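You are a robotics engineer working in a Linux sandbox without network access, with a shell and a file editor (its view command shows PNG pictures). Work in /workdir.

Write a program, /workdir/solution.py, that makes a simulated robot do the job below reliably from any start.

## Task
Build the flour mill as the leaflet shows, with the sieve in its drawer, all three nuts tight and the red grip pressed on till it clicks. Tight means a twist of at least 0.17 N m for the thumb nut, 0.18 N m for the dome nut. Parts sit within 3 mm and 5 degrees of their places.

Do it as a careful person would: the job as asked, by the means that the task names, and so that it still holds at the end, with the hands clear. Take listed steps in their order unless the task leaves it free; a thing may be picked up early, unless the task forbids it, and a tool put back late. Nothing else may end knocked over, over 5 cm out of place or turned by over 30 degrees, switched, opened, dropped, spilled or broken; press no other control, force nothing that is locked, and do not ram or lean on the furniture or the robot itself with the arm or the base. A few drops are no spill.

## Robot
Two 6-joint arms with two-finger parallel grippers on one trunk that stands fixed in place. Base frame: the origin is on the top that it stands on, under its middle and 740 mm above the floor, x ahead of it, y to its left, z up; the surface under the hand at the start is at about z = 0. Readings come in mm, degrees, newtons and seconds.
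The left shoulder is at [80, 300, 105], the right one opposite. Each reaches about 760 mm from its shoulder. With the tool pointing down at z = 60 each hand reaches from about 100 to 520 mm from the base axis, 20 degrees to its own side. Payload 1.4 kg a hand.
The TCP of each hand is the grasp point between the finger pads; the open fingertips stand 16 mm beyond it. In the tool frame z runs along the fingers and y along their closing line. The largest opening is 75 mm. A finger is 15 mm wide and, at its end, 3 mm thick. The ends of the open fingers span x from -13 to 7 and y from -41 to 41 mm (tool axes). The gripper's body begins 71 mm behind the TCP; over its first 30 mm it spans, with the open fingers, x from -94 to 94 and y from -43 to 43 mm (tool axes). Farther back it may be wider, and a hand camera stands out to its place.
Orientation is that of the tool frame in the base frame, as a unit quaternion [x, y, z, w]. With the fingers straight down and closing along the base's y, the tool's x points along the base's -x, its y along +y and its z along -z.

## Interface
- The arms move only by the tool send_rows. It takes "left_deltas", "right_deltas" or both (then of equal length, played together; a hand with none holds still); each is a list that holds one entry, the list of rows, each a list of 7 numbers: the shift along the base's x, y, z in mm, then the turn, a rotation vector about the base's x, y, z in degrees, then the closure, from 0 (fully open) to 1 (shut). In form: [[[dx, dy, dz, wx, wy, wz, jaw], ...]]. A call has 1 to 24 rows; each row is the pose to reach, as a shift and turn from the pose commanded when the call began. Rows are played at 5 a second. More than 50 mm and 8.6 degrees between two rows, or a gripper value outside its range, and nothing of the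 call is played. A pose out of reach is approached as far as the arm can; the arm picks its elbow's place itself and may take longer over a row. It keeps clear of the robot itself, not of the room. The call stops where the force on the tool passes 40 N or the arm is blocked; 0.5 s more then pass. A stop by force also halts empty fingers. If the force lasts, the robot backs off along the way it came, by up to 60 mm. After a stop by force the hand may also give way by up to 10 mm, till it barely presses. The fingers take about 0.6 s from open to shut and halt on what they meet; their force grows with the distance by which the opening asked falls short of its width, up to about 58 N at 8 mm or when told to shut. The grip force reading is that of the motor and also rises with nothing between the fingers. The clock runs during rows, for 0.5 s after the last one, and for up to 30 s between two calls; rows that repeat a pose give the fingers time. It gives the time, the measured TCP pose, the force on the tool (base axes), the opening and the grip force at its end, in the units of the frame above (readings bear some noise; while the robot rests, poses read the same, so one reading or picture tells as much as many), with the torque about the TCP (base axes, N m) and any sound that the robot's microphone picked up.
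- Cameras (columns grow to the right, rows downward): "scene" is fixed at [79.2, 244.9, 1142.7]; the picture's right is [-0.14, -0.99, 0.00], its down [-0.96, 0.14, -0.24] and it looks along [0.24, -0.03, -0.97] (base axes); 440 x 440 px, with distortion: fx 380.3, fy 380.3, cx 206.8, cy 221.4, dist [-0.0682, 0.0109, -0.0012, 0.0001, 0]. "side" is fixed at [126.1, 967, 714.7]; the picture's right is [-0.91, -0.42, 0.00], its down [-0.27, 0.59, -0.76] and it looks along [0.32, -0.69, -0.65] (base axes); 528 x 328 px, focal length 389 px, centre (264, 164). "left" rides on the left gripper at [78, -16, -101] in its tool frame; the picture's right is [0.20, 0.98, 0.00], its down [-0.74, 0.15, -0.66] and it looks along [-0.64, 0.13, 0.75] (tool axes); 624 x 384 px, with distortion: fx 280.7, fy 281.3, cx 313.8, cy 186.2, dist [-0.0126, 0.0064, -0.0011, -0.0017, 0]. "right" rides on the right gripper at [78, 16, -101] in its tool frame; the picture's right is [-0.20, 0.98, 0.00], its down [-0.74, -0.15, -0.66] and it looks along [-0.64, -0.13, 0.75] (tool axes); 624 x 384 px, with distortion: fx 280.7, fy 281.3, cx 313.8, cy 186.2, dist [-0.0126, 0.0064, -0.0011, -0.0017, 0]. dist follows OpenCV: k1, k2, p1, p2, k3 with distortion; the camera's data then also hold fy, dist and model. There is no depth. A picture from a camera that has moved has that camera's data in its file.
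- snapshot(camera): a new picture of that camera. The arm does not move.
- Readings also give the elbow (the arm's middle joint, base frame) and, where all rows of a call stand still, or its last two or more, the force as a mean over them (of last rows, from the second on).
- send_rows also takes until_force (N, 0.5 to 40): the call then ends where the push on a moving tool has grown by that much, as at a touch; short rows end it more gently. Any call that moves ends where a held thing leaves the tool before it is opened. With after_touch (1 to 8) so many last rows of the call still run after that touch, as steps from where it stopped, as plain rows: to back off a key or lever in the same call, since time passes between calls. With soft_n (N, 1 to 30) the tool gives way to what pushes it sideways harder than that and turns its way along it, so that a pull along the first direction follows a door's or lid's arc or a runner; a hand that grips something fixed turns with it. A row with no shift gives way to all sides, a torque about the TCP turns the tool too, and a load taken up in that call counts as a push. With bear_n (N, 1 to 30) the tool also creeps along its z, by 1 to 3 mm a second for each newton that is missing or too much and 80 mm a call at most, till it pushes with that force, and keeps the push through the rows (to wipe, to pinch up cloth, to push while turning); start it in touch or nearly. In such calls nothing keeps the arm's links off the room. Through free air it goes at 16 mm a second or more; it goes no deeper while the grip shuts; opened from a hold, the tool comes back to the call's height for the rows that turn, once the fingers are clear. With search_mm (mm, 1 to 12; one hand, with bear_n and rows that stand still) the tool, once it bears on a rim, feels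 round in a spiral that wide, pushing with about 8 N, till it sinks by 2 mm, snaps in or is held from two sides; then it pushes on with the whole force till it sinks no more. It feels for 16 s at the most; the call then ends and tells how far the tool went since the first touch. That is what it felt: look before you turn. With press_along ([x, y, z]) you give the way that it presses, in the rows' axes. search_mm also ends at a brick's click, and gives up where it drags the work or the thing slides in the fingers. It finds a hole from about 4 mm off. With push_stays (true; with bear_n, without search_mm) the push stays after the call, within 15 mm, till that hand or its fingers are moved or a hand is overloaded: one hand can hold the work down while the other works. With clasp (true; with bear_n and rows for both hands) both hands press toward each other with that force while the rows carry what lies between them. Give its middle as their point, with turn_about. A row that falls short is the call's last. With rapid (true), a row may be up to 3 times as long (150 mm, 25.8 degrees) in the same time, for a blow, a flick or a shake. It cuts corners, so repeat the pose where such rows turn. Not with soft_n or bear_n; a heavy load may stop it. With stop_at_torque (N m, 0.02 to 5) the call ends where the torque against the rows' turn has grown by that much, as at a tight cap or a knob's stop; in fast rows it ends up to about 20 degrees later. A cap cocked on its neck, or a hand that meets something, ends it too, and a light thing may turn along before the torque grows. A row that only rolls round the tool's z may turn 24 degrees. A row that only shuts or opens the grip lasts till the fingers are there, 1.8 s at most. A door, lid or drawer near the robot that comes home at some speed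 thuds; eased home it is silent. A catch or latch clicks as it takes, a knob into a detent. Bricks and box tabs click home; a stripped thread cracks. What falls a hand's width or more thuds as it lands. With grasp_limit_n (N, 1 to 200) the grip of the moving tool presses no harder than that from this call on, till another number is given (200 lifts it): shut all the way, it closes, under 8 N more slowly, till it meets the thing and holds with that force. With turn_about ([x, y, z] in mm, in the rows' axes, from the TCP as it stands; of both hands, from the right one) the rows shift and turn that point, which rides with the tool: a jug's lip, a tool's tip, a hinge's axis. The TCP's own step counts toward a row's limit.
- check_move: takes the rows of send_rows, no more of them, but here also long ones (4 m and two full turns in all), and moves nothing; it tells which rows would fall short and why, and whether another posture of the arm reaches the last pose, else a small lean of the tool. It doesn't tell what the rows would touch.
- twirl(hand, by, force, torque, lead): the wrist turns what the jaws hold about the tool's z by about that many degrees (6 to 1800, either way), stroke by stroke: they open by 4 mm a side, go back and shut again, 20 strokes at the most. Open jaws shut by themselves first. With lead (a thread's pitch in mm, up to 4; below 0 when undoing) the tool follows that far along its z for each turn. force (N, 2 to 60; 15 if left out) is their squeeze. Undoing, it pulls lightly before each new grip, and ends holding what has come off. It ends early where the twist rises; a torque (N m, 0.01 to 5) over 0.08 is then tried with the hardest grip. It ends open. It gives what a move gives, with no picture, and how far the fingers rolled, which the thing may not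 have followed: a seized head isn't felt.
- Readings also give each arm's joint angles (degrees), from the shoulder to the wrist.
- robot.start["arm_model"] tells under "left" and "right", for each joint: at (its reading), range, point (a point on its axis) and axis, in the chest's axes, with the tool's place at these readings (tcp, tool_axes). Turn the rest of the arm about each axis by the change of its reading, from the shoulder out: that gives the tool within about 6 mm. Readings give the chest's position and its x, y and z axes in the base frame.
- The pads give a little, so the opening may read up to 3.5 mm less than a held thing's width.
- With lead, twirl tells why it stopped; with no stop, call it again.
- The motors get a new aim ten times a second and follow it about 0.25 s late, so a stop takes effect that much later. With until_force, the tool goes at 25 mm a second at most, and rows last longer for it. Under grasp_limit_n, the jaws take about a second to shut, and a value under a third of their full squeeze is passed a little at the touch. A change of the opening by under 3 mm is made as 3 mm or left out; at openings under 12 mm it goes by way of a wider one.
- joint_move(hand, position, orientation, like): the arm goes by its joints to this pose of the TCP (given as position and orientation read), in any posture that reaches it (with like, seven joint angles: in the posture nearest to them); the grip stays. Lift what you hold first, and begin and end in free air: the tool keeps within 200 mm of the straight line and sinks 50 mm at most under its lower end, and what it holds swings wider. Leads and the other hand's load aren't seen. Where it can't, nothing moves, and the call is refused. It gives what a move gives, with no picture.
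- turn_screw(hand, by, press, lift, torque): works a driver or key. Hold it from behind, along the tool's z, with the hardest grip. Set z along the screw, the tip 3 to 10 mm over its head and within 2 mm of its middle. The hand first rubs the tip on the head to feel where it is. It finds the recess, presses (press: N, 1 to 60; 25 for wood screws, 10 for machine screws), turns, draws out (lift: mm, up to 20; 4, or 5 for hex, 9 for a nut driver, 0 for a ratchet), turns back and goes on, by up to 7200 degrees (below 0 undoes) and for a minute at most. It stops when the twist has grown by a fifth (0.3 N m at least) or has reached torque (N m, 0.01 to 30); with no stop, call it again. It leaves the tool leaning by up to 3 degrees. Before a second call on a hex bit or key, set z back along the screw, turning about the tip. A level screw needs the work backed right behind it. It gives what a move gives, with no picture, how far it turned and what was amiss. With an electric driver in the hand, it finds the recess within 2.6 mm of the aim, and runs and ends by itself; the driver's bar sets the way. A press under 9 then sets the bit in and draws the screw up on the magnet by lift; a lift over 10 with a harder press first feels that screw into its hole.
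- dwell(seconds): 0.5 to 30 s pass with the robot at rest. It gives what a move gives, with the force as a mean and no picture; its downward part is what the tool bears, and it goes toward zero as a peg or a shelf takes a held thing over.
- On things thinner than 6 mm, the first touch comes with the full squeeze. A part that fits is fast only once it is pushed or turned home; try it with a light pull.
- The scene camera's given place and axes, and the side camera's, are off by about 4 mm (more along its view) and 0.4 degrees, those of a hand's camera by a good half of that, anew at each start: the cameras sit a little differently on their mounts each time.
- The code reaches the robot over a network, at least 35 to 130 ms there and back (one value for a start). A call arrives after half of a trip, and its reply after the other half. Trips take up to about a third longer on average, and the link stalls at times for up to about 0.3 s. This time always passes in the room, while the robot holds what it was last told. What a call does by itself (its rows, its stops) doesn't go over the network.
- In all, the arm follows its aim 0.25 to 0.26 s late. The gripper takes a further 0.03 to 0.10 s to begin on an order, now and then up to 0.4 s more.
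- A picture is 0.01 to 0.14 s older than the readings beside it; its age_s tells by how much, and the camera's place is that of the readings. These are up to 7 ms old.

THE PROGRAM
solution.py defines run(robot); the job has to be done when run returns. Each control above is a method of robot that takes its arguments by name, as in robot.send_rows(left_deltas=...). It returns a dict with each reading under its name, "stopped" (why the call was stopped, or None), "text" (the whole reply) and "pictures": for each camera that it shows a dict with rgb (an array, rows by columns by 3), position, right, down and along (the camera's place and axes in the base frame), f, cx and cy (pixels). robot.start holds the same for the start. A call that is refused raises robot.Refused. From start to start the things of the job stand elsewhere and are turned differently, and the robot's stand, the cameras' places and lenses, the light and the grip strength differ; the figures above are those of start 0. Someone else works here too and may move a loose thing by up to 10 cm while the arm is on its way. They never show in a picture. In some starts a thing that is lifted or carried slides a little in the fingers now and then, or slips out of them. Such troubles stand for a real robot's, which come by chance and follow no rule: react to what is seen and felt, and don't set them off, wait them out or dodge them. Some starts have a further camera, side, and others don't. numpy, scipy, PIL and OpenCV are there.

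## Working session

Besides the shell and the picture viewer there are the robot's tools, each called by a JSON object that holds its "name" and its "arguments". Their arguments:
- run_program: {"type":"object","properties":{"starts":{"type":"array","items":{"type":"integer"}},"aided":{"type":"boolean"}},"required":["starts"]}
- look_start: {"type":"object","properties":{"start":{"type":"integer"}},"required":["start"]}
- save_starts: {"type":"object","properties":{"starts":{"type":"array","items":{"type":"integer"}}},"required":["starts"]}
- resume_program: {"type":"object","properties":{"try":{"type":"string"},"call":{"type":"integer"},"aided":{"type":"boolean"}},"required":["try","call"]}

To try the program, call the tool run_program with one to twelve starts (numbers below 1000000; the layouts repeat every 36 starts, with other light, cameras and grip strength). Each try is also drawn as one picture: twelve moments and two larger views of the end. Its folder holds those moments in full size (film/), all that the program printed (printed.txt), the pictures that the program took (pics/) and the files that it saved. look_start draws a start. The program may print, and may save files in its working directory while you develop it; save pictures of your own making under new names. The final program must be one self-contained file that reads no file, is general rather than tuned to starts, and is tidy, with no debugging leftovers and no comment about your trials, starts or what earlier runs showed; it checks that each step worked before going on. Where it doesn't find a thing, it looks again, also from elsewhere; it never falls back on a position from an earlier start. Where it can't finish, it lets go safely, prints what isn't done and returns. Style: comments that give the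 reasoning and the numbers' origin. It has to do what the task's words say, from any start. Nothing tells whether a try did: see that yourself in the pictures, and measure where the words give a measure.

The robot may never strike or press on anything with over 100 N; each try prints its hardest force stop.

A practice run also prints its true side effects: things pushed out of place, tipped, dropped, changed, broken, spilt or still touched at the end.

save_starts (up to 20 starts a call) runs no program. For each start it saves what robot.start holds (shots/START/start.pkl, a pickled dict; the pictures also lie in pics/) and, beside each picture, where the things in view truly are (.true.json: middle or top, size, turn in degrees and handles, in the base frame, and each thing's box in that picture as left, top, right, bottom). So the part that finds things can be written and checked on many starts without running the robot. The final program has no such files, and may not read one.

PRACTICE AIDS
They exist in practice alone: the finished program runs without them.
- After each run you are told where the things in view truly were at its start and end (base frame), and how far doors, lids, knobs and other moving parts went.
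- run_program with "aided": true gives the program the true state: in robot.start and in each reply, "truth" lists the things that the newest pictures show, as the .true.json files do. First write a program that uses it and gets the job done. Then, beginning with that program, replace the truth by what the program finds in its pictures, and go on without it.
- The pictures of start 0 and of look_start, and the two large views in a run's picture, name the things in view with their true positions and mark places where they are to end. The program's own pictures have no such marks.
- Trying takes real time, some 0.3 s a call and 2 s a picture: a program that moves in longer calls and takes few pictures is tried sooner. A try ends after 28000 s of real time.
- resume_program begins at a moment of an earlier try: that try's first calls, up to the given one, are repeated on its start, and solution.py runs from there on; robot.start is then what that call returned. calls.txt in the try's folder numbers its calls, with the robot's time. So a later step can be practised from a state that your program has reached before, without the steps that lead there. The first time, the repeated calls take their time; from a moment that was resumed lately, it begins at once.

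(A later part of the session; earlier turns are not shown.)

{"name": "run_program", "arguments": {"starts": [229,230,232,233,237,238,243,244,245], "aided": false}}

```text
start 229: the program ran to its end; ended at 1039 s after 693 calls; force stops 0; side effects: none; picture: runs/057_start229/film.png
truly, at the start (base frame, mm): mill case middle [389.0, 351.0, 85.0], turned -111.0 degrees; flour drawer middle [181.0, 463.0, 24.0], turned -84.0 degrees; flour sieve middle [416.0, 546.0, 10.0], turned -2.0 degrees; mill shaft middle [471.0, 200.0, 72.0], turned -90.0 degrees; grinding cone middle [244.0, 110.0, 13.0], turned 117.0 degrees; grinding ring middle [529.0, 66.0, 14.0], turned 60.0 degrees; mill hopper middle [214.0, 298.0, 23.0], turned 32.0 degrees; pillar middle [359.0, 200.0, 41.0], turned -90.0 degrees; pillar middle [415.0, 200.0, 41.0], turned -90.0 degrees; bridge bar middle [230.0, 638.0, 5.0], turned -149.0 degrees; bearing bush middle [425.0, 58.0, 9.0], turned -134.0 degrees; copper spacer middle [460.0, -18.0, 5.0], turned 78.0 degrees; crank middle [461.0, 662.0, 12.0], turned 42.0 degrees; thumb nut middle [361.0, 96.0, 6.0], turned 36.0 degrees; thumb nut middle [103.0, 59.0, 6.0], turned -66.0 degrees; dome nut middle [302.0, 109.0, 12.0], turned -86.0 degrees
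truly, at the end (base frame, mm): mill case middle [374.0, 353.0, 85.0], turned -128.0 degrees; flour drawer middle [359.0, 367.0, 36.0], turned -128.0 degrees; flour sieve middle [368.0, 360.0, 46.0], turned -128.0 degrees; mill shaft middle [375.0, 352.0, 133.0], turned -68.0 degrees; grinding cone middle [374.0, 352.0, 100.0], turned 136.0 degrees; grinding ring middle [375.0, 353.0, 88.0], turned 8.0 degrees; mill hopper middle [375.0, 353.0, 117.0], turned 25.0 degrees; pillar middle [340.0, 309.0, 110.0], turned -53.0 degrees; pillar middle [409.0, 397.0, 110.0], turned -84.0 degrees; bridge bar middle [374.0, 353.0, 151.0], turned -128.0 degrees; bearing bush middle [374.0, 352.0, 156.0], turned -124.0 degrees; copper spacer middle [375.0, 352.0, 173.0], turned 140.0 degrees; crank middle [403.0, 321.0, 184.0], turned -47.0 degrees; thumb nut middle [340.0, 309.0, 162.0], turned 54.0 degrees; thumb nut middle [409.0, 397.0, 162.0], turned 44.0 degrees; dome nut middle [375.0, 352.0, 208.0], turned -34.0 degrees
Trying again: the sieve is not where it was.
Trying again: out of reach.
Trying again: the other hand can't get at the crank.
Trying again: the other hand can't get at the crank.
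Trying again: the other hand can't get at the crank.
Trying again: the other hand can't get at the crank.
Trying again: the other hand can't get at the crank.
Trying again: the other hand can't get at the crank.
Trying again: the other hand can't get at the crank.
Trying again: the other hand can't get at the crank.
Trying again: the other hand can't get at the crank.
Trying again: the other hand can't get at the crank.
Trying again: the other hand can't get at the crank.
Trying again: the other hand can't get at the crank.
Giving up: the other hand can't get at the crank. Not done: tightening the dome nut, pointing the crank, the grip, pointing the crank again.

start 230: the program ran to its end; ended at 1568 s after 1008 calls; force stops 0; side effects: none; picture: runs/057_start230/film.png
truly, at the start (base frame, mm): mill case middle [403.0, 31.0, 85.0], turned -96.0 degrees; flour drawer middle [238.0, 230.0, 24.0], turned -83.0 degrees; flour sieve middle [409.0, 199.0, 10.0], turned -42.0 degrees; mill shaft middle [463.0, -118.0, 72.0], turned -91.0 degrees; grinding cone middle [73.0, -71.0, 13.0], turned 122.0 degrees; grinding ring middle [218.0, 82.0, 14.0], turned 27.0 degrees; mill hopper middle [592.0, -282.0, 23.0], turned 80.0 degrees; pillar middle [351.0, -116.0, 41.0], turned -91.0 degrees; pillar middle [407.0, -117.0, 41.0], turned -91.0 degrees; bridge bar middle [315.0, 346.0, 5.0], turned -169.0 degrees; bearing bush middle [275.0, -106.0, 9.0], turned 96.0 degrees; copper spacer middle [385.0, -306.0, 5.0], turned -22.0 degrees; crank middle [520.0, 341.0, 12.0], turned 47.0 degrees; thumb nut middle [122.0, -196.0, 6.0], turned 0.0 degrees; thumb nut middle [254.0, -170.0, 6.0], turned -76.0 degrees; dome nut middle [196.0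, -167.0, 12.0], turned 87.0 degrees
truly, at the end (base frame, mm): mill case middle [376.0, 48.0, 85.0], turned -173.0 degrees; flour drawer middle [375.0, 69.0, 36.0], turned -173.0 degrees; flour sieve middle [377.0, 57.0, 46.0], turned -173.0 degrees; mill shaft middle [376.0, 48.0, 133.0], turned -144.0 degrees; grinding cone middle [376.0, 48.0, 100.0], turned 172.0 degrees; grinding ring middle [376.0, 48.0, 88.0], turned 34.0 degrees; mill hopper middle [376.0, 47.0, 117.0], turned 119.0 degrees; pillar middle [321.0, 41.0, 110.0], turned -67.0 degrees; pillar middle [432.0, 56.0, 110.0], turned -108.0 degrees; bridge bar middle [376.0, 49.0, 151.0], turned -173.0 degrees; bearing bush middle [376.0, 48.0, 156.0], turned 112.0 degrees; copper spacer middle [375.0, 48.0, 172.0], turned 8.0 degrees; crank middle [334.0, 40.0, 188.0], turned -171.0 degrees; thumb nut middle [321.0, 41.0, 162.0], turned 37.0 degrees; thumb nut middle [432.0, 55.0, 162.0], turned -68.0 degrees; dome nut middle [375.0, 48.0, 200.0], turned 4.0 degrees
Trying again: the ring has fallen off.
Trying again: the ring has fallen off.
Trying again: the ring has fallen off.
Trying again: the ring has fallen off.
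The mill is built.

start 232: the program ran to its end; ended at 1503 s after 967 calls; force stops 0; side effects: none; picture: runs/057_start232/film.png
truly, at the start (base frame, mm): mill case middle [355.0, 382.0, 85.0], turned -99.0 degrees; flour drawer middle [253.0, 572.0, 24.0], turned -97.0 degrees; flour sieve middle [401.0, 549.0, 10.0], turned -90.0 degrees; mill shaft middle [404.0, 254.0, 72.0], turned -90.0 degrees; grinding cone middle [218.0, 279.0, 13.0], turned 136.0 degrees; grinding ring middle [168.0, 371.0, 14.0], turned 135.0 degrees; mill hopper middle [363.0, 73.0, 23.0], turned -107.0 degrees; pillar middle [292.0, 254.0, 41.0], turned -90.0 degrees; pillar middle [348.0, 254.0, 41.0], turned -90.0 degrees; bridge bar middle [199.0, 696.0, 5.0], turned -10.0 degrees; bearing bush middle [52.0, 460.0, 9.0], turned 42.0 degrees; copper spacer middle [82.0, 46.0, 5.0], turned 13.0 degrees; crank middle [555.0, 685.0, 12.0], turned -153.0 degrees; thumb nut middle [114.0, 95.0, 6.0], turned 79.0 degrees; thumb nut middle [194.0, 102.0, 6.0], turned 14.0 degrees; dome nut middle [251.0, 170.0, 12.0], turned -124.0 degrees
truly, at the end (base frame, mm): mill case middle [333.0, 394.0, 85.0], turned -118.0 degrees; flour drawer middle [315.0, 404.0, 36.0], turned -118.0 degrees; flour sieve middle [326.0, 398.0, 46.0], turned -118.0 degrees; mill shaft middle [333.0, 393.0, 133.0], turned 108.0 degrees; grinding cone middle [333.0, 394.0, 100.0], turned -115.0 degrees; grinding ring middle [333.0, 394.0, 88.0], turned 47.0 degrees; mill hopper middle [332.0, 394.0, 117.0], turned -61.0 degrees; pillar middle [307.0, 344.0, 110.0], turned -42.0 degrees; pillar middle [359.0, 444.0, 110.0], turned -45.0 degrees; bridge bar middle [333.0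, 394.0, 151.0], turned -118.0 degrees; bearing bush middle [333.0, 393.0, 156.0], turned -73.0 degrees; copper spacer middle [332.0, 392.0, 172.0], turned 41.0 degrees; crank middle [314.0, 355.0, 188.0], turned -116.0 degrees; thumb nut middle [359.0, 443.0, 162.0], turned 112.0 degrees; thumb nut middle [307.0, 344.0, 162.0], turned 63.0 degrees; dome nut middle [332.0, 392.0, 200.0], turned 77.0 degrees
Trying again: the bridge has slipped out of the fingers.
The mill is built.

start 233: the program ran to its end; ended at 1394 s after 940 calls; force stops 0; side effects: none; picture: runs/057_start233/film.png
truly, at the start (base frame, mm): mill case middle [419.0, 346.0, 85.0], turned -83.0 degrees; flour drawer middle [159.0, 502.0, 24.0], turned -35.0 degrees; flour sieve middle [425.0, 518.0, 10.0], turned -66.0 degrees; mill shaft middle [435.0, 191.0, 72.0], turned -92.0 degrees; grinding cone middle [174.0, 298.0, 13.0], turned 127.0 degrees; grinding ring middle [363.0, 36.0, 14.0], turned 162.0 degrees; mill hopper middle [473.0, 40.0, 23.0], turned 166.0 degrees; pillar middle [323.0, 195.0, 41.0], turned -92.0 degrees; pillar middle [379.0, 193.0, 41.0], turned -92.0 degrees; bridge bar middle [400.0, 673.0, 5.0], turned 180.0 degrees; bearing bush middle [470.0, 124.0, 9.0], turned -180.0 degrees; copper spacer middle [274.0, 126.0, 5.0], turned -63.0 degrees; crank middle [545.0, 623.0, 12.0], turned -1.0 degrees; thumb nut middle [289.0, 391.0, 6.0], turned -137.0 degrees; thumb nut middle [295.0, 340.0, 6.0], turned -76.0 degrees; dome nut middle [252.0, 274.0, 12.0], turned 158.0 degrees
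truly, at the end (base frame, mm): mill case middle [354.0, 347.0, 85.0], turned -127.0 degrees; flour drawer middle [338.0, 360.0, 36.0], turned -127.0 degrees; flour sieve middle [347.0, 353.0, 46.0], turned -127.0 degrees; mill shaft middle [354.0, 346.0, 133.0], turned -159.0 degrees; grinding cone middle [354.0, 347.0, 100.0], turned -2.0 degrees; grinding ring middle [354.0, 347.0, 88.0], turned 154.0 degrees; mill hopper middle [355.0, 347.0, 117.0], turned -173.0 degrees; pillar middle [320.0, 303.0, 110.0], turned -49.0 degrees; pillar middle [388.0, 392.0, 110.0], turned -82.0 degrees; bridge bar middle [354.0, 347.0, 151.0], turned -127.0 degrees; bearing bush middle [354.0, 347.0, 156.0], turned -143.0 degrees; copper spacer middle [353.0, 346.0, 172.0], turned -88.0 degrees; crank middle [330.0, 312.0, 188.0], turned -125.0 degrees; thumb nut middle [388.0, 392.0, 162.0], turned -129.0 degrees; thumb nut middle [321.0, 303.0, 162.0], turned -130.0 degrees; dome nut middle [353.0, 346.0, 200.0], turned -32.0 degrees
The mill is built.

start 237: the program ran to its end; ended at 1604 s after 967 calls; force stops 0; side effects: none; picture: runs/057_start237/film.png
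truly, at the start (base frame, mm): mill case middle [390.0, 25.0, 85.0], turned -93.0 degrees; flour drawer middle [176.0, 150.0, 24.0], turned -84.0 degrees; flour sieve middle [383.0, 183.0, 10.0], turned -89.0 degrees; mill shaft middle [457.0, -132.0, 72.0], turned -98.0 degrees; grinding cone middle [204.0, -273.0, 13.0], turned 150.0 degrees; grinding ring middle [256.0, -128.0, 14.0], turned -127.0 degrees; mill hopper middle [614.0, -254.0, 23.0], turned 59.0 degrees; pillar middle [346.0, -117.0, 41.0], turned -98.0 degrees; pillar middle [402.0, -125.0, 41.0], turned -98.0 degrees; bridge bar middle [272.0, 328.0, 5.0], turned 142.0 degrees; bearing bush middle [190.0, 42.0, 9.0], turned -167.0 degrees; copper spacer middle [209.0, -20.0, 5.0], turned -119.0 degrees; crank middle [495.0, 322.0, 12.0], turned 23.0 degrees; thumb nut middle [438.0, -245.0, 6.0], turned 38.0 degrees; thumb nut middle [271.0, 28.0, 6.0], turned 130.0 degrees; dome nut middle [133.0, -14.0, 12.0], turned 54.0 degrees
truly, at the end (base frame, mm): mill case middle [360.0, 34.0, 85.0], turned -175.0 degrees; flour drawer middle [359.0, 54.0, 36.0], turned -175.0 degrees; flour sieve middle [360.0, 43.0, 46.0], turned -175.0 degrees; mill shaft middle [359.0, 34.0, 133.0], turned -32.0 degrees; grinding cone middle [360.0, 34.0, 100.0], turned -153.0 degrees; grinding ring middle [360.0, 33.0, 88.0], turned -140.0 degrees; mill hopper middle [360.0, 33.0, 117.0], turned 108.0 degrees; pillar middle [305.0, 29.0, 110.0], turned -85.0 degrees; pillar middle [416.0, 38.0, 110.0], turned -110.0 degrees; bridge bar middle [360.0, 34.0, 151.0], turned -175.0 degrees; bearing bush middle [359.0, 34.0, 156.0], turned -160.0 degrees; copper spacer middle [358.0, 33.0, 172.0], turned -19.0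 degrees; crank middle [316.0, 30.0, 188.0], turned -176.0 degrees; thumb nut middle [416.0, 38.0, 162.0], turned 71.0 degrees; thumb nut middle [304.0, 29.0, 162.0], turned 60.0 degrees; dome nut middle [358.0, 33.0, 200.0], turned 96.0 degrees
The mill is built.

start 238: the program ran to its end; ended at 1492 s after 959 calls; force stops 0; side effects: none; picture: runs/057_start238/film.png
truly, at the start (base frame, mm): mill case middle [404.0, 65.0, 85.0], turned -117.0 degrees; flour drawer middle [237.0, 279.0, 24.0], turned -144.0 degrees; flour sieve middle [441.0, 238.0, 10.0], turned -88.0 degrees; mill shaft middle [446.0, -86.0, 72.0], turned -90.0 degrees; grinding cone middle [346.0, -298.0, 13.0], turned -41.0 degrees; grinding ring middle [328.0, -185.0, 14.0], turned -81.0 degrees; mill hopper middle [444.0, -214.0, 23.0], turned -91.0 degrees; pillar middle [334.0, -86.0, 41.0], turned -90.0 degrees; pillar middle [390.0, -86.0, 41.0], turned -90.0 degrees; bridge bar middle [198.0, 90.0, 5.0], turned 132.0 degrees; bearing bush middle [136.0, -162.0, 9.0], turned 104.0 degrees; copper spacer middle [245.0, -1.0, 5.0], turned 170.0 degrees; crank middle [418.0, 365.0, 12.0], turned -172.0 degrees; thumb nut middle [254.0, -219.0, 6.0], turned 124.0 degrees; thumb nut middle [252.0, -122.0, 6.0], turned -68.0 degrees; dome nut middle [195.0, -219.0, 12.0], turned 88.0 degrees
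truly, at the end (base frame, mm): mill case middle [422.0, 68.0, 85.0], turned -169.0 degrees; flour drawer middle [419.0, 89.0, 36.0], turned -169.0 degrees; flour sieve middle [422.0, 77.0, 46.0], turned -169.0 degrees; mill shaft middle [421.0, 68.0, 133.0], turned 92.0 degrees; grinding cone middle [421.0, 68.0, 100.0], turned -134.0 degrees; grinding ring middle [422.0, 68.0, 88.0], turned -121.0 degrees; mill hopper middle [422.0, 68.0, 117.0], turned -47.0 degrees; pillar middle [367.0, 57.0, 110.0], turned -34.0 degrees; pillar middle [477.0, 79.0, 110.0], turned -94.0 degrees; bridge bar middle [421.0, 68.0, 151.0], turned -169.0 degrees; bearing bush middle [421.0, 68.0, 156.0], turned 175.0 degrees; copper spacer middle [420.0, 68.0, 172.0], turned 52.0 degrees; crank middle [379.0, 58.0, 188.0], turned -168.0 degrees; thumb nut middle [477.0, 79.0, 162.0], turned 133.0 degrees; thumb nut middle [367.0, 57.0, 162.0], turned -70.0 degrees; dome nut middle [420.0, 67.0, 200.0], turned -99.0 degrees
Trying again: the ring has slipped out of the fingers.
Trying again: the crank is not where it was.
The mill is built.

start 243: the program ran to its end; ended at 1430 s after 922 calls; force stops 0; side effects: none; picture: runs/057_start243/film.png
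truly, at the start (base frame, mm): mill case middle [401.0, 47.0, 85.0], turned -102.0 degrees; flour drawer middle [225.0, 188.0, 24.0], turned -90.0 degrees; flour sieve middle [428.0, 198.0, 10.0], turned -90.0 degrees; mill shaft middle [455.0, -111.0, 72.0], turned -90.0 degrees; grinding cone middle [268.0, -256.0, 13.0], turned 8.0 degrees; grinding ring middle [263.0, -44.0, 14.0], turned -1.0 degrees; mill hopper middle [454.0, -211.0, 23.0], turned -97.0 degrees; pillar middle [343.0, -112.0, 41.0], turned -90.0 degrees; pillar middle [399.0, -111.0, 41.0], turned -90.0 degrees; bridge bar middle [307.0, 323.0, 5.0], turned 156.0 degrees; bearing bush middle [264.0, 51.0, 9.0], turned -170.0 degrees; copper spacer middle [233.0, -116.0, 5.0], turned -146.0 degrees; crank middle [498.0, 319.0, 12.0], turned 9.0 degrees; thumb nut middle [153.0, 35.0, 6.0], turned 13.0 degrees; thumb nut middle [140.0, -187.0, 6.0], turned 66.0 degrees; dome nut middle [331.0, -195.0, 12.0], turned -151.0 degrees
truly, at the end (base frame, mm): mill case middle [380.0, 35.0, 85.0], turned -176.0 degrees; flour drawer middle [378.0, 56.0, 36.0], turned -176.0 degrees; flour sieve middle [379.0, 45.0, 46.0], turned -176.0 degrees; mill shaft middle [379.0, 35.0, 133.0], turned -135.0 degrees; grinding cone middle [380.0, 35.0, 100.0], turned -51.0 degrees; grinding ring middle [381.0, 35.0, 88.0], turned -28.0 degrees; mill hopper middle [381.0, 35.0, 117.0], turned -45.0 degrees; pillar middle [325.0, 32.0, 110.0], turned -56.0 degrees; pillar middle [436.0, 39.0, 110.0], turned -111.0 degrees; bridge bar middle [380.0, 35.0, 151.0], turned -176.0 degrees; bearing bush middle [379.0, 36.0, 156.0], turned 169.0 degrees; copper spacer middle [379.0, 36.0, 172.0], turned -149.0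 degrees; crank middle [337.0, 33.0, 188.0], turned -177.0 degrees; thumb nut middle [324.0, 31.0, 162.0], turned 12.0 degrees; thumb nut middle [436.0, 39.0, 162.0], turned 83.0 degrees; dome nut middle [378.0, 35.0, 200.0], turned 113.0 degrees
Trying again: the grip has fallen off.
The mill is built.

start 244: the program ran to its end; ended at 1463 s after 914 calls; force stops 0; side effects: none; picture: runs/057_start244/film.png
truly, at the start (base frame, mm): mill case middle [372.0, 26.0, 85.0], turned -89.0 degrees; flour drawer middle [259.0, 237.0, 24.0], turned -91.0 degrees; flour sieve middle [625.0, 291.0, 10.0], turned 26.0 degrees; mill shaft middle [432.0, -112.0, 72.0], turned -97.0 degrees; grinding cone middle [49.0, -80.0, 13.0], turned -62.0 degrees; grinding ring middle [95.0, 35.0, 14.0], turned 99.0 degrees; mill hopper middle [478.0, -210.0, 23.0], turned -90.0 degrees; pillar middle [321.0, -99.0, 41.0], turned -97.0 degrees; pillar middle [377.0, -105.0, 41.0], turned -97.0 degrees; bridge bar middle [204.0, 357.0, 5.0], turned 5.0 degrees; bearing bush middle [218.0, -34.0, 9.0], turned 148.0 degrees; copper spacer middle [586.0, -288.0, 5.0], turned -12.0 degrees; crank middle [416.0, 266.0, 12.0], turned -71.0 degrees; thumb nut middle [104.0, -74.0, 6.0], turned 13.0 degrees; thumb nut middle [393.0, 170.0, 6.0], turned 78.0 degrees; dome nut middle [339.0, -221.0, 12.0], turned 78.0 degrees
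truly, at the end (base frame, mm): mill case middle [372.0, 26.0, 85.0], turned -88.0 degrees; flour drawer middle [352.0, 24.0, 36.0], turned -88.0 degrees; flour sieve middle [363.0, 25.0, 46.0], turned -88.0 degrees; mill shaft middle [372.0, 26.0, 133.0], turned 4.0 degrees; grinding cone middle [373.0, 26.0, 100.0], turned -117.0 degrees; grinding ring middle [372.0, 27.0, 88.0], turned -123.0 degrees; mill hopper middle [373.0, 26.0, 117.0], turned -101.0 degrees; pillar middle [373.0, -30.0, 110.0], turned -64.0 degrees; pillar middle [370.0, 82.0, 110.0], turned -148.0 degrees; bridge bar middle [372.0, 26.0, 151.0], turned -89.0 degrees; bearing bush middle [373.0, 26.0, 156.0], turned 166.0 degrees; copper spacer middle [373.0, 25.0, 172.0], turned 136.0 degrees; crank middle [374.0, -17.0, 188.0], turned -88.0 degrees; thumb nut middle [371.0, 82.0, 162.0], turned 73.0 degrees; thumb nut middle [374.0, -30.0, 162.0], turned 18.0 degrees; dome nut middle [373.0, 25.0, 200.0], turned 129.0 degrees
Trying again: the hopper is not where it was.
The mill is built.

start 245: the program ran to its end; ended at 1608 s after 1012 calls; force stops 0; side effects: none; picture: runs/057_start245/film.png
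truly, at the start (base frame, mm): mill case middle [413.0, 59.0, 85.0], turned 73.0 degrees; flour drawer middle [276.0, 237.0, 24.0], turned -90.0 degrees; flour sieve middle [535.0, 324.0, 10.0], turned 162.0 degrees; mill shaft middle [418.0, -138.0, 72.0], turned -97.0 degrees; grinding cone middle [158.0, 65.0, 13.0], turned 138.0 degrees; grinding ring middle [359.0, -282.0, 14.0], turned 80.0 degrees; mill hopper middle [530.0, -271.0, 23.0], turned 136.0 degrees; pillar middle [307.0, -125.0, 41.0], turned -97.0 degrees; pillar middle [363.0, -132.0, 41.0], turned -97.0 degrees; bridge bar middle [355.0, 359.0, 5.0], turned 2.0 degrees; bearing bush middle [286.0, 67.0, 9.0], turned 17.0 degrees; copper spacer middle [215.0, -232.0, 5.0], turned 132.0 degrees; crank middle [243.0, 134.0, 12.0], turned 173.0 degrees; thumb nut middle [267.0, -235.0, 6.0], turned 119.0 degrees; thumb nut middle [130.0, -151.0, 6.0], turned 129.0 degrees; dome nut middle [480.0, -107.0, 12.0], turned 67.0 degrees
truly, at the end (base frame, mm): mill case middle [389.0, 60.0, 85.0], turned 176.0 degrees; flour drawer middle [391.0, 81.0, 36.0], turned 176.0 degrees; flour sieve middle [390.0, 69.0, 46.0], turned -4.0 degrees; mill shaft middle [387.0, 60.0, 133.0], turned 155.0 degrees; grinding cone middle [388.0, 60.0, 100.0], turned 53.0 degrees; grinding ring middle [388.0, 60.0, 88.0], turned 166.0 degrees; mill hopper middle [388.0, 60.0, 117.0], turned -166.0 degrees; pillar middle [332.0, 64.0, 110.0], turned -63.0 degrees; pillar middle [444.0, 57.0, 110.0], turned -109.0 degrees; bridge bar middle [388.0, 60.0, 151.0], turned -4.0 degrees; bearing bush middle [387.0, 60.0, 156.0], turned 41.0 degrees; copper spacer middle [386.0, 60.0, 172.0], turned 125.0 degrees;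 crank middle [345.0, 63.0, 188.0], turned 176.0 degrees; thumb nut middle [444.0, 56.0, 162.0], turned 127.0 degrees; thumb nut middle [333.0, 64.0, 162.0], turned 157.0 degrees; dome nut middle [386.0, 60.0, 200.0], turned -133.0 degrees
Trying again: the sieve does not go on.
Trying again: the grip has fallen off.
The mill is built.
```

```bash
cd /workdir; cp solution.py old/solution_057.py; ls runs/057_start229 runs/057_start229/film; ls runs/057_start229/pics | tail -12; tail -25 runs/057_start229/calls.txt
```

```text
runs/057_start229:
calls.txt
film
film.png
pics
printed.txt
solution.py

runs/057_start229/film:
00_0s.png
01_44s.png
02_97s.png
03_133s.png
04_189s.png
05_265s.png
06_329s.png
07_455s.png
08_634s.png
09_832s.png
10_929s.png
11_1039s.png
719_left.json
719_left.png
721_left.json
721_left.png
724_left.json
724_left.png
728_left.json
728_left.png
732_left.json
732_left.png
738_right.json
738_right.png
669 994.0 s snapshot
670 999.2 s send_rows
671 999.3 s snapshot
672 1000.6 s send_rows
673 1001.6 s send_rows
674 1001.6 s snapshot
675 1002.8 s send_rows
676 1005.0 s send_rows
677 1006.0 s send_rows
678 1006.0 s snapshot
679 1007.4 s send_rows
680 1008.4 s send_rows
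681 1009.3 s send_rows
682 1009.4 s snapshot
683 1010.9 s send_rows
684 1015.4 s send_rows
685 1016.6 s send_rows
686 1022.3 s send_rows
687 1026.0 s send_rows
688 1026.1 s snapshot
689 1027.3 s send_rows
690 1028.2 s send_rows
691 1030.0 s send_rows
692 1035.7 s send_rows
693 1039.0 s send_rows
```

View /workdir/runs/057_start229/film.png

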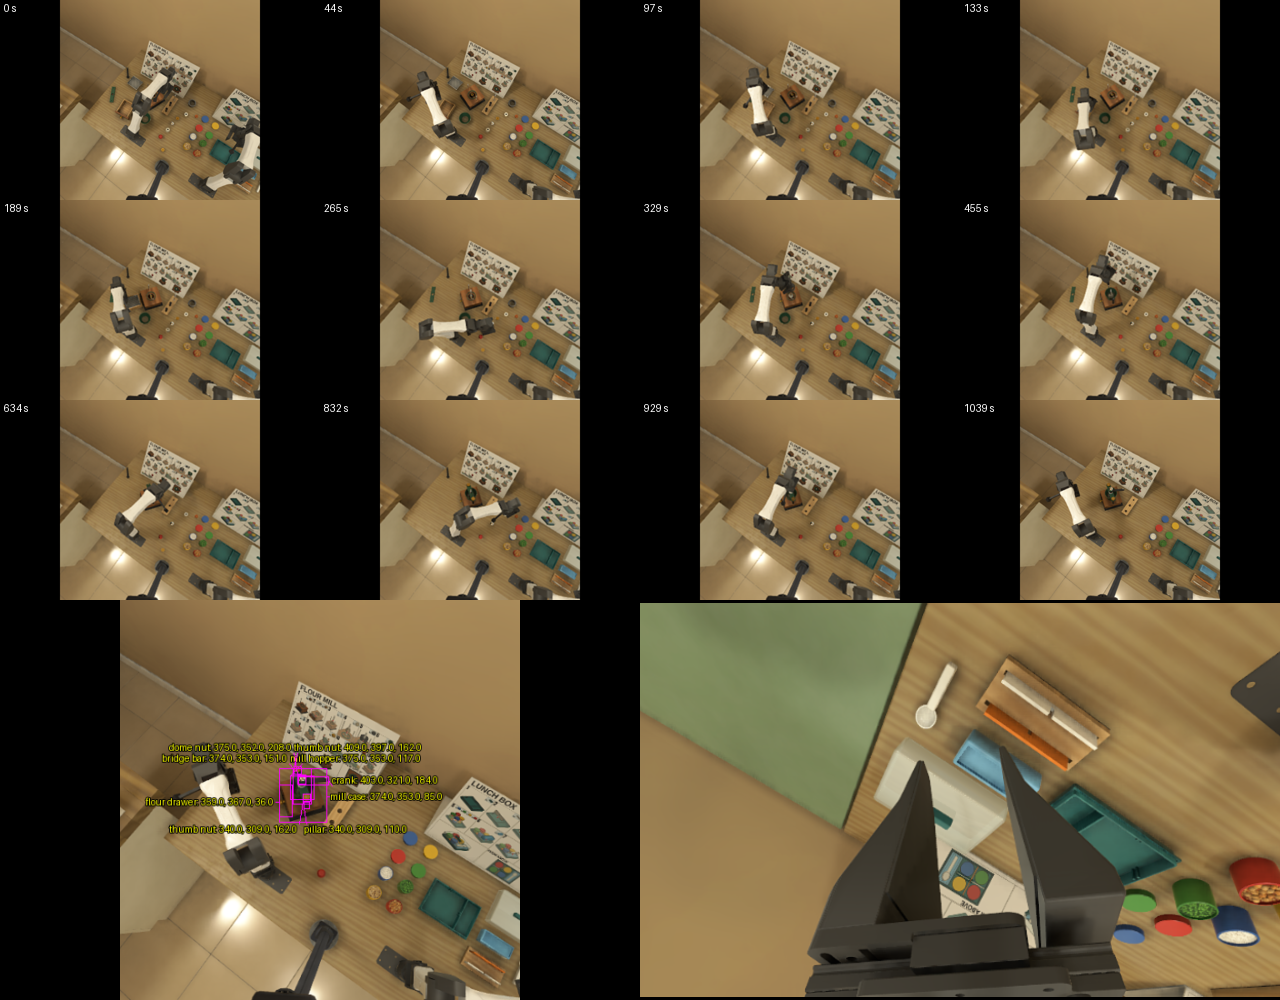

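```bash
cd /workdir; cat src/p90_site.py; sed -n 1,96p src/p70_handle.py
```

```text
# ----------------------------------------------------------------------------
# The building site. The case is slid to where the arms reach all of the work,
# and loose parts are taken out of its way and out of the drawer's lane.
# ----------------------------------------------------------------------------

LANE = Body([box(-64, 64, -235, -75, 0, 60, "lane")], 12.0)
MILL = Body(SHAPES["case"][:2] + [box(-68, 68, -44, 44, DECK, ROD_TOP, "mill"), box(-62, 62, -90, 62, 0, 62, "mill"),
                                  tube(14, 0, ROD_TOP, 212, "mill")], 10.0)
# The case's turn against the building arm's line of sight. The bridge can be put on only with the rods
# within 55 degrees of that line, and the hand with the ring passes a rod only beyond 30 degrees.
FACINGS = {218: 0, 322: 0, 142: 1.5, 38: 2.5}


def on_the_way(T, goal, shift, turn):
    """The case's pose with these shares of the shift and of the turn to the goal done."""
    return upright(*(T + shift * (goal - T))[:2, 3], 0, yaw_of(T) + turn * wrap(yaw_of(goal) - yaw_of(T)))


def sweep(T, goal):
    """Poses that cover the case's way; its turn lags, as the fingers slip."""
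    steps = int(max(norm((goal - T)[:2, 3]) / 25, abs(wrap(yaw_of(goal) - yaw_of(T))) / 12)) + 1
    return [on_the_way(T, goal, min(1.0, k / steps * lead), k / steps)
            for k in range(1, steps + 1) for lead in (1.0, 1.6)]


def site_cost(world, T):
    """What the arms' reach says of building the mill at T."""
    far, across = (norm((T - arm.origin)[:2, 3]) for arm in (world.builder, world.helper))
    facing = yaw_of(T) - world.builder.radial(T[:3, 3])
    off, cost = min((abs(wrap(facing - best)), cost) for best, cost in FACINGS.items())
    if not (290 < far < 450 and across < 770 and T[0, 3] > 270 and 30 < abs(wrap(facing, 180)) < 57):
        return math.inf
    return cost + max(0, off - 8) ** 2 / 25 + (max(0, 315 - far, far - 415, (across - 680) / 2) / 15) ** 2


def plan_site(world):
    """The best pose for the case, and the loose things that are in the way there."""
    case, drawer = world.the("case"), world.the("drawer")
    start = case.pose
    loose = world.loose()
    fixed = [(body_of(t.kind), t.pose) for t in world.all("leaflet") + world.all("rack") if t.known]
    bodies = [(body_of(t.kind), t.pose) for t in loose] + fixed + world.obstacles + world.clutter
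    outlines = [np.unique(p[p[:, 2] < 80, :2].round(), axis=0) for p in (carry(T, b.points) for b, T in bodies)]
    owner = np.repeat(np.minimum(np.arange(len(bodies)), len(loose)), [len(points) for points in outlines])
    points = np.vstack(outlines)
    near = norm(points - start[:2, 3], axis=1) < 440
    points, owner = points[near], owner[near]

    def gaps(T, middle, half):
        """Of each outline point from a rectangle in the frame T."""
        return (np.abs((points - T[:2, 3]) @ T[:2, :2] - middle) - half).max(1)

    least = np.minimum(8, gaps(start, 0, 75) - 2)
    goals = [(0, start)]
    for dx, dy in itertools.product(range(-160, 161, 16), repeat=2):
        x, y = start[:2, 3] + (dx, dy)
        radial = world.builder.radial(np.array([x, y, 0]))
        for yaw in [yaw_of(start)] + [radial + facing + off for facing in FACINGS for off in (0, 7, -7)]:
            goals.append((4 + math.hypot(dx, dy) / 40 + abs(wrap(yaw - yaw_of(start))) / 40, upright(x, y, 0, yaw)))
    blockers = {}

    def extra(n):
        T = goals[n][1]
        in_lane = owner[gaps(T, (0, -152), (62, 77)) < (8 if n else 4)]
        if len(loose) in in_lane:
            return math.inf
        swept = [owner[gaps(on, 0, 75) < least] for on in sweep(start, T)] if n else []
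        blocking = set(np.concatenate([in_lane[in_lane != loose.index(drawer)], *swept]))
        if len(loose) in blocking:
            return math.inf
        blockers[n] = [loose[k] for k in sorted(blocking)]
        return sum(3 + body_of(thing.kind).reach / 30 for thing in blockers[n])

    def lane_cost(n):
        space = Space(world.builder, [case, drawer, *blockers[n]], [(body_of("case"), goals[n][1])], alone=True)
        return cheapest([(g.cost, g) for g in grasps("drawer")], lambda g: plan_lane(space, goals[n][1], g))[0]

    choices = [(cost + site_cost(world, T), n) for n, (cost, T) in enumerate(goals)]
    choices = sorted((cost + extra(n), n) for cost, n in choices if cost < math.inf)
    cost, n = cheapest(choices[:60], lane_cost)
    if n is None:
        raise Trouble("no place to build the mill")
    world.note("site", round(cost, 1), start[:2, 3], round(yaw_of(start)), "to", goals[n][1][:2, 3], round(yaw_of(goals[n][1])), [t.kind for t in blockers[n]])
    return goals[n][1] if n else None, blockers[n]


def drag_case(arm, goal, sense):
    """The case weighs more than a hand may lift, so the hand only takes half of the weight, which
    halves the friction. It is turned in that sense till the fingers have slipped too far round, or
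    toward their edges: if they slid off under this strain, the hand would spring away."""
    world, case, level = arm.world, arm.held, arm.aim[2, 3]
    first = carry(case.local, UP * BEARING_TOP)
    arm.glide(lifted(arm.aim, 26), 10)  # the arm gives about 0.45 N for each mm
    for _ in range(10):
        miss, turn = (goal - case.pose)[:3, 3] * (1, 1, 0), wrap(yaw_of(goal) - yaw_of(case.pose))
        slip = sense * wrap(yaw_of(inverse(case.pose) @ arm.pose), 180)
        creep = norm(carry(case.local, UP * BEARING_TOP) - first)
        world.note("case", miss, round(creep, 1), round(turn), round(slip))
        n, centre = int(max(norm(miss) / 8, abs(turn) / 3)) + 1, carry(arm.read, case.local[:3, 3])
        aims = [shifted(turned(arm.aim, UP * turn * k / n, centre), miss * k / n) for k in range(1, min(n, 11) + 1)]
        aims = list(itertools.takewhile(lambda T: joint_room(solve_joints(inverse(arm.origin) @ T)) > 2, aims))
        if norm(miss) < 8 and abs(turn) < 3 or slip > 30 or creep > 5 or not aims:
            break
        arm.send(aims + aims[-1:])
        case.loosen(pose_spread((3, 3, 1.5), (2, 2, 2 + min(abs(turn), 33) / 4), UP * BEARING_TOP))
        if not world.look(arm, case):
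            break
    arm.glide(pose((*arm.read[:2, 3], level), arm.read[:3, :3]), 10)


def shift_case(world, goal):
    """Slide the case toward the goal pose, as far as one grasp allows."""
    case = world.the("case")
    sense = np.sign(wrap(yaw_of(goal) - yaw_of(case.pose)))

    def reach(space, grasp):
        """The share of the way that the hand can go; it has to turn a third more than the case."""
        for share in np.linspace(0, 1.3, 14):
            T = on_the_way(case.pose, goal, min(share, 1), share) @ grasp.pose
            cost, qs = joint_cost(space.arm, [T, lifted(T, 30)])
            if cost == math.inf or space.gap(qs[0], FULL_OPENING) < 4:
                return share - 0.1
        return 1.3

    def way(arm):
        space = Space(arm, [case], alone=True)
        shares = [(reach(space, g), g) for g in grasps("case")]
        # The slip should bring the rod toward the middle between the fingers.
        choices = [(14 - 10 * share + sense * wrap(yaw_of(g.pose), 180) / 24, g) for share, g in shares if share > 0]
        cost, _, choice = best_pick(space, "case", case.pose, choices)
        return cost + 2 * (arm is not world.builder), arm, choice and choice[1]

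    _, arm, grasp = min(map(way, world.arms.values()), key=lambda choice: choice[0])
    if grasp is None:
        raise Trouble("neither hand gets at the case")
    world.other(arm).park()
    reach_for(arm, case, grasp, 0, (25, 10))
    shut_on(arm, case, grasp)
    with contextlib.suppress(Lost):  # if the fingers slip off, the case just stays where it has got to
        drag_case(arm, goal, sense)
    lay(case, case.pose, 6 if arm.held else 18, 8)
    case.known = True
    arm.release(FULL_OPENING)
    seen = world.look(arm, case)
    arm.withdraw(60)
    if not world.look(arm, case) and not seen:
        raise Lost(case)


def hemmed_in(world, site):
    """The parts that can be taken up now, but not once the mill stands there."""
    case = world.the("case")

    def takeable(thing, mill):
        for any_lean, arm in itertools.product((False, True), world.arms.values()):
            space = Space(arm, [case, *world.loose()], [mill], alone=True)
            if any(plan_pick(space, thing.kind, thing.pose, grasp)[0] < 6
                   for grasp in sorted(grasps(thing.kind, any_lean), key=lambda g: g.cost)):
                return True
        return False

    return [thing for thing in world.loose() if thing.kind != "drawer" and norm(thing.place - site[:3, 3]) < 260
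            and not fallen(thing) and not takeable(thing, (MILL, site))
            and takeable(thing, (body_of("case"), case.pose))]


def make_site(world):
    case, moved = world.the("case"), set()
    for _ in range(24):
        goal, blockers = plan_site(world)
        site = case.pose if goal is None else goal
        blockers = blockers or [thing for thing in hemmed_in(world, site) if thing not in moved]
        if blockers:
            thing, way = blockers[0], [] if goal is None else [(body_of("case"), T) for T in sweep(case.pose, goal)]
            wanted = easy_grasps(thing)
            if thing.kind == "drawer":
                space = Space(world.builder, [case, *blockers], alone=True)
                wanted = [grasp for grasp in grasps("drawer") if plan_lane(space, site, grasp) < 4]
            relay(world, thing, wanted, way + [(LANE, site)] * (thing.kind != "drawer"))
            moved.add(thing)
        elif goal is not None:
            shift_case(world, goal)
        else:
            return
    raise Trouble("the case does not get to its place")
# ----------------------------------------------------------------------------
# Taking hold of things and carrying them.
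# ----------------------------------------------------------------------------

# A hold: where the fingertips go in the thing's frame, which way the fingers lean, the width between
# them, and the least, best and greatest lean. The arm reaches the top of the mill only with the hand
# leaning outward, and a part keeps the lean it was picked with; the camera would meet the table
# beyond some 40 degrees.
Hold = collections.namedtuple("Hold", "point yaws width leans")
HOLDS = {
    # The case is turned by its green seat, with a rod passing between the fingers.
    "case": [Hold((0, 0, 75.0), (-24, -12, 0, 12, 24, 156, 168, 180, 192, 204), 69.4, (20, 20, 20))],
    # The inner finger goes into the sieve and clamps its wall to the drawer's front.
    "drawer": [Hold((0, -65.5, 34), (0, 180), 13.0, (-10, 5, 35))],
    "sieve": [Hold((x, 0, 10), (90, -90), 2.0, (0, 15, 45)) for x in (-42.5, 42.5)]
    + [Hold((0, y, 10), (0, 180), 2.0, (0, 15, 45)) for y in (-51.5, 51.5)],
    "shaft": [Hold((0, 0, 66), (0,), 11.4, (15, 25, 55))],
    "cone": [Hold((0, 0, 1.8), (0,), 35.4, (10, 35, 45))],
    "ring": [Hold((0, 0, 19), (0,), 60.0, (10, 45, 50))],
    "hopper": [Hold((0, y, 36), (0,), 3.5, (10, 30, 45)) for y in (-42.3, 42.3)],
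    "pillar": [Hold((0, 0, 57), (0,), 17.0, (10, 30, 45))],
    "bridge": [Hold((0, 0, 1.8), (0, 180), 30.0, (10, 35, 40))],
    "thumb nut": [Hold((0, 0, 2.2), (0,), 24.0, (10, 30, 40))],
    "bush": [Hold((0, 0, 9), (0,), 28.0, (10, 30, 40))],
    "spacer": [Hold((0, 0, 1.8), (0,), 26.0, (10, 30, 40))],
    "crank": [Hold((0, 0, 1.8), (0, 180, -25, 25, 155, 205), 24.0, (10, 35, 40)),
              Hold((CRANK_PIN_X, 0, 12.0), range(0, 360, 30), 8.0, (10, 30, 45))],
    "dome nut": [Hold((0, 0, 2.5), (0,), 25.0, (10, 35, 40))],
    "grip": [Hold((0, 0, 20), (0,), 31.6, (10, 35, 45))],
}
Grasp = collections.namedtuple("Grasp", "pose width cost")  # the tool's pose in the thing's frame


def leaning(point, yaw, lean):
    """The tool's pose with the fingers leaning toward `yaw` and their lowest corner at the point's
    height, set back so that the point's plumb line runs well inside their faces."""
    axes = rz(yaw) @ ry(-lean) @ FINGERS_DOWN
    back = float(np.clip(FINGER_FRONT - lean / 8, 2.8, FINGER_FRONT))
    corners = np.array([(FINGER_FRONT, 0, FINGER_TIP), (-7, 0, FINGER_TIP - 1)]) @ axes.T
    return pose(point - heading(yaw) * back - np.r_[corners[0, :2], corners[:, 2].min()], axes)


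def grasps(kind, any_lean=False):
    """The grasps that may serve on the mill; a thing that is only moved aside may be taken at any lean."""
    return [Grasp(leaning(hold.point, yaw, lean), hold.width, abs(lean - hold.leans[1]) / 10)
            for hold in HOLDS[kind] for yaw in hold.yaws
            for lean in (range(-40, 61, 5) if any_lean else range(hold.leans[0], hold.leans[2] + 1, 5))]


@functools.lru_cache(maxsize=None)
def grasps_across(kind, lean, end):
    """Grasps on a part that has fallen and rests at `lean`, with which the hand can roll it on to `end`
    and still be clear of the table."""
    T, found = resting(kind, lean), []
    for fall in (fall for fall in FALLS if (fall.kind, fall.lean) == (kind, lean)):
        x, y, z = carry(T, fall.point)
        fingers = fingers_body(round(opened(fall.width, 8)))
        for yaw, tilt in itertools.product((0, 180), range(-50, 56, 5)):
            G = inverse(T) @ leaning(np.array([x, y, max(1.8, z - 7)]), yaw, tilt)
            palm, tips = (min(carry(resting(kind, at) @ G, body.points)[:, 2].min() for at in (lean, end))
                          for body in (PALM, fingers))
            if palm > 6 and tips > 1 and all(b.gap(G, body_of(kind), np.eye(4), 2.0) > 1 for b in (PALM, fingers)):
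                found.append(Grasp(G, fall.width, abs(tilt) / 20 + gap_cost(palm) / 2))
    return found


def spins(kind):
    """The turns about its axis that leave a thing looking the same."""
    return range(0, 360, 15) if kind in ROUND else (0, 180) if kind in ("bridge", "sieve") else (0,)


def spun(angle):
    return upright(0, 0, 0, angle)


def lifted(T, height):
    return shifted(T, UP * height)


def opened(width, play):
    return min(FULL_OPENING, width + 2 * play)


def joint_cost(arm, poses):
    """0 for poses that the arm takes with ease, more near the ends of its joints, infinite beyond.
    Plans leave 3 degrees for what is learnt on the way."""
    qs = [arm.joints_for(T) for T in poses]
    room = min(joint_room(q) for q in qs)
    if room < (1 if arm.held else 3):
        return math.inf, qs
    return max(0, 12 - room) / 4 + (abs(qs[0][5]) + abs(qs[0][4])) / 90, qs


def gap_cost(gap):
    return math.inf if gap < 2.5 else max(0.0, 12 - gap) ** 2 / 20
```

```bash
cd /workdir; export PYTHONPATH=$PYTHONPATH:/workdir/tmp:/workdir/dev:/workdir/src OMP_NUM_THREADS=1; cat dev/fake.py; timeout 250 python dev/fake.py 13 -v > tmp/f1.txt 2>&1; grep -i "crank turns\|steady\|site\|OK\|TROUBLE" -A1 tmp/f1.txt | cut -c1-250 | tail -20
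```

```text
"""offline kinematic dry run: a perfect robot, nothing is seen"""
import sys,pickle,time,traceback,glob
sys.path.insert(0,'/workdir/dev')
import mill; from mill import *
np.set_printoptions(precision=1,suppress=True,linewidth=170)
START=pickle.load(open(sorted(glob.glob('/workdir/runs/041_start0/survey.pkl'))[0],'rb'))['start']
def frames():
    f=sys._getframe(); out={}
    while f: out.setdefault(f.f_code.co_name,f.f_locals); f=f.f_back
    return out
class Fake:
    class Refused(Exception): pass
    def __init__(s):
        s.start=START; s.T={h:read_pose(START,h) for h in('left','right')}; s.wd={'left':75.,'right':75.}; s.jaw={'left':0,'right':0}; s.t=0; s.n=0; s.hits={}; s.pics=0
    def send_rows(s,**k):
        h=[x for x in k if x.endswith('_deltas')][0]; rows=np.array(k[h][0]); h=h[:-7]; T0=s.w.arms[h].aim; F=frames(); stopped=None; heard=None; s.n+=1
        assert 1<=len(rows)<=24
        prev=np.zeros(7); m=3 if k.get('rapid') else 1
        for r in rows:
            a=norm(turn_vector(turn_matrix(r[3:6])@turn_matrix(prev[3:6]).T))
            if norm(r[:3]-prev[:3])>50*m or a>8.6*m: raise s.Refused(f'row too long {norm(r[:3]-prev[:3]):.0f} {a:.1f} in '+' '.join(list(F)[2:7]))
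            prev=r
        if 'stop_at_torque' in k and 'screw_down' in F and F['screw_down']['nut'].local[2,3]-F['screw_down']['seat'].z<0.1: stopped='torque'; rows=rows[:1]*[0,0,0,0,0,0,1]
        arm=s.w.arms[h]
        sp=Space(arm) if CHECK else None
        for r in rows:
            s.T[h]=pose(T0[:3,3]+r[:3],turn_matrix(r[3:6])@T0[:3,:3]); q=solve_joints(inverse(arm.origin)@s.T[h])
            if joint_room(q)<0: print('   OUT OF REACH',list(F)[2:7],q)
            if arm.held and q is not None: s.T[h]=arm.command(2*q-arm.laden(q))
            if CHECK and 'go' in F:
                g=sp.gap(q,arm.width,arm.load(),5)
                if g<1: s.hits[' '.join(list(F)[4:8])]=round(g,1)
        j=rows[-1,6]
        if j<1: s.wd[h]=75*(1-j)
        elif s.jaw[h]<1:
            s.wd[h]=F['shut_on']['grasp'].width-1 if 'shut_on' in F else 23.5 if 'twist' in F else 7.2 if 'tighten_dome_nut' in F else 0
        s.jaw[h]=j
        if 'fit_grip' in F and 'force' in F['fit_grip']: heard='snap'
        s.t+=0.2*len(rows)+0.6
        r=dict(stopped=stopped,heard=heard,text='')
        for h in s.T: r.update({h+'_position':s.T[h][:3,3],h+'_orientation':Rotation.from_matrix(s.T[h][:3,:3]).as_quat(),h+'_gripper_width':s.wd[h],h+'_wrist_force':[0,0,0],h+'_ft_torque':[0,0,0]})
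        return r
def look(w,arm,*wanted,extra=2):
    w.robot.pics+=1; w.seen={}
    for t in wanted:   # is it in view at all?
        s=Sight(w.cam[arm.side],arm.eye.pose,t.solids,t.pose,w.hiders(t)) if CHECK else None
        w.seen[t]=True
        if s and len(s.points)<20:
            w.robot.hits['unseen %s in %s'%(t.kind,[n for n in list(frames())[2:] if n not in('look',)][0])]=len(s.points)
    F=frames()
    if 'let_go' in F and F['let_go']['seat'].kind=='crank': pass
    if 'tighten_dome_nut' in F: pass
    return True
World.look=look
mill.search=lambda w,*a,**k:None
def world_for(n):
    R=Fake(); w=World(R); R.w=w; w.cam={h:Picture(START['pictures'][h]) for h in('left','right')}
    for a in w.arms.values():
        R.T[a.side]=a.command(PARKED[a.side]); a.note(R.T[a.side]); a.aim=a.read
    try: d=pickle.load(open(f'/workdir/tmp/cal/found_{n}.pkl','rb')); things,clutter=d['things'],d['clutter']
    except FileNotFoundError:
        things,clutter=pickle.load(open('/workdir/tmp/lay36.pkl','rb'))[n]
        things=list(things)+[('leaflet',upright(528,y)) for y in(-210,215)]
    seen={}
    for k,T in things:
        if k in TALL or k not in SHAPES: continue
        th=w.all(k)[seen.get(k,0)]; seen[k]=seen.get(k,0)+1; th.put(None,T,lying(k,1,1)); show(w,th,True)
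    if not w.the('rack').known:
        s=[T[:3,3] for k,T in things if k=='shaft'][0]; ps=sorted((T[:3,3] for k,T in things if k=='pillar'),key=lambda p:norm(p-s))
        r=w.the('rack'); r.put(None,upright(ps[0][0],ps[0][1],0,bearing(s-ps[1])-90),lying('rack',1,1)); show(w,r,True)
    w.clutter=[(Body([tube(r,0,0,46,'clutter')],10.0),T) for r,T in clutter]
    kit=[carry(t.pose,body_of(t.kind).points)[:,:2] for t in w.things if t.kind!='leaflet' and t.known]; w.field=ConvexHull(np.vstack(kit)).equations; w.table_end[1,3]=max(415,np.vstack(kit)[:,1].max()+20)
    for t in w.things:
        if not t.known and t.kind!='leaflet':
            sp=free_spots(w,t,(),0); t.put(None,sp[len(sp)//2][1],lying(t.kind,1,1)); t.known=True
    return w
CHECK='-c' in sys.argv
if __name__=='__main__':
    V='-v' in sys.argv
    for n in [int(a) for a in sys.argv[1:] if a[0]!='-']:
        notes=[]
        World.note=(lambda s,*a:print('   ',*a)) if V else (lambda s,*a:notes.append(a))
        w=world_for(n); t0=time.process_time(); slow=[]; res='OK'
        for name,step in list(steps(w))[1:]:
            t1=time.process_time()
            if V: print(name)
            th=getattr(step,'keywords',{}).get('thing') or (w.the('grip') if name=='the grip' else None)
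            if '-f' in sys.argv and th and rests(th.kind)!=[0]:
                rg=np.random.default_rng(n*100+len(notes)); ls=[l for l in rests(th.kind) if l]; l=ls[rg.integers(len(ls))]
                sp=Space(w.builder,[th],alone=True)
                for _ in range(500):
                    T=upright(rg.uniform(150,480),rg.uniform(-200,450),0,rg.uniform(0,360))@resting(th.kind,l)
                    if sp.gap_of(body_of(th.kind),T,20)>3: break
                lay(th,T,1,1); k0=len(notes)
                try: insist(w,step); r='ok'
                except Trouble as e: r='FAIL '+str(e)
                print('  ',name,l,T[:2,3],round(bearing(T[:3,1])-90),r,f'cpu {time.process_time()-t1:.0f}',[f'{a[2][0]}{a[-1]}' if a[0]=='spot' else str(a[1]) for a in notes[k0:] if a[0] in('spot','TROUBLE')],[a[3:5] for a in notes[k0:] if a[0]=='way'][-1:],flush=True)
                if r!='ok':
                    for a in w.arms.values(): a.held=None
                    seat=getattr(step,'keywords',{}).get('seat')
                    if seat: th.put(w.the(seat.on),seated(seat,0,seat.thread),np.ones(6))
                continue
            try: insist(w,step)
            except Trouble as e:
                res=f'FAIL {name}: {e} in '+' '.join(f.name for f in traceback.extract_tb(e.__traceback__)[1:]); break
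            if time.process_time()-t1>8: slow.append(f'{name} {time.process_time()-t1:.0f}')
        print(n,res,f'cpu {time.process_time()-t0:.0f} sim {w.robot.t:.0f} calls {w.robot.n} pics {w.robot.pics}','relays',[a[1]+'/'+a[2][0] for a in notes if a[0]=='spot'],'sites',[f'{a[1]}:{a[2]}{a[3]}>{a[5]}{a[6]}' for a in notes if a[0]=='site'][:1],sum(a[0]=='site' for a in notes),'hard',[(a[1],float(a[2]),a[3][0]) for a in notes if a[0]=='way' and (a[2]>9 or a[3]=='right')],slow,w.robot.hits or '',flush=True)
    site 7.3 [389. 351.] -111 to [357. 351.] -132 []
    case [-32.3  -0.   -0. ] 0.0 -21 -24
--
    site 2.0 [356.3 351.3] -132 to [356.3 351.3] -132 []
    way drawer 0.9 left 5 [np.float64(0.6)]
--
    stroke 30 64 -61
    left 6.0
--
    stroke 30 63 -67
    left 6.0
--
    crank turns [[ 7.7  8.   8.3  8.6  8.9  9.2 14.5 24.9]
 [90.  80.  70.  60.  50.  40.  30.  20. ]]
--
    steady 75 -128
    stroke 45 67 -48
    left 8.0
--
13 OK cpu 39 sim 921 calls 525 pics 196 relays [] sites [] 0 hard [] [] 
```

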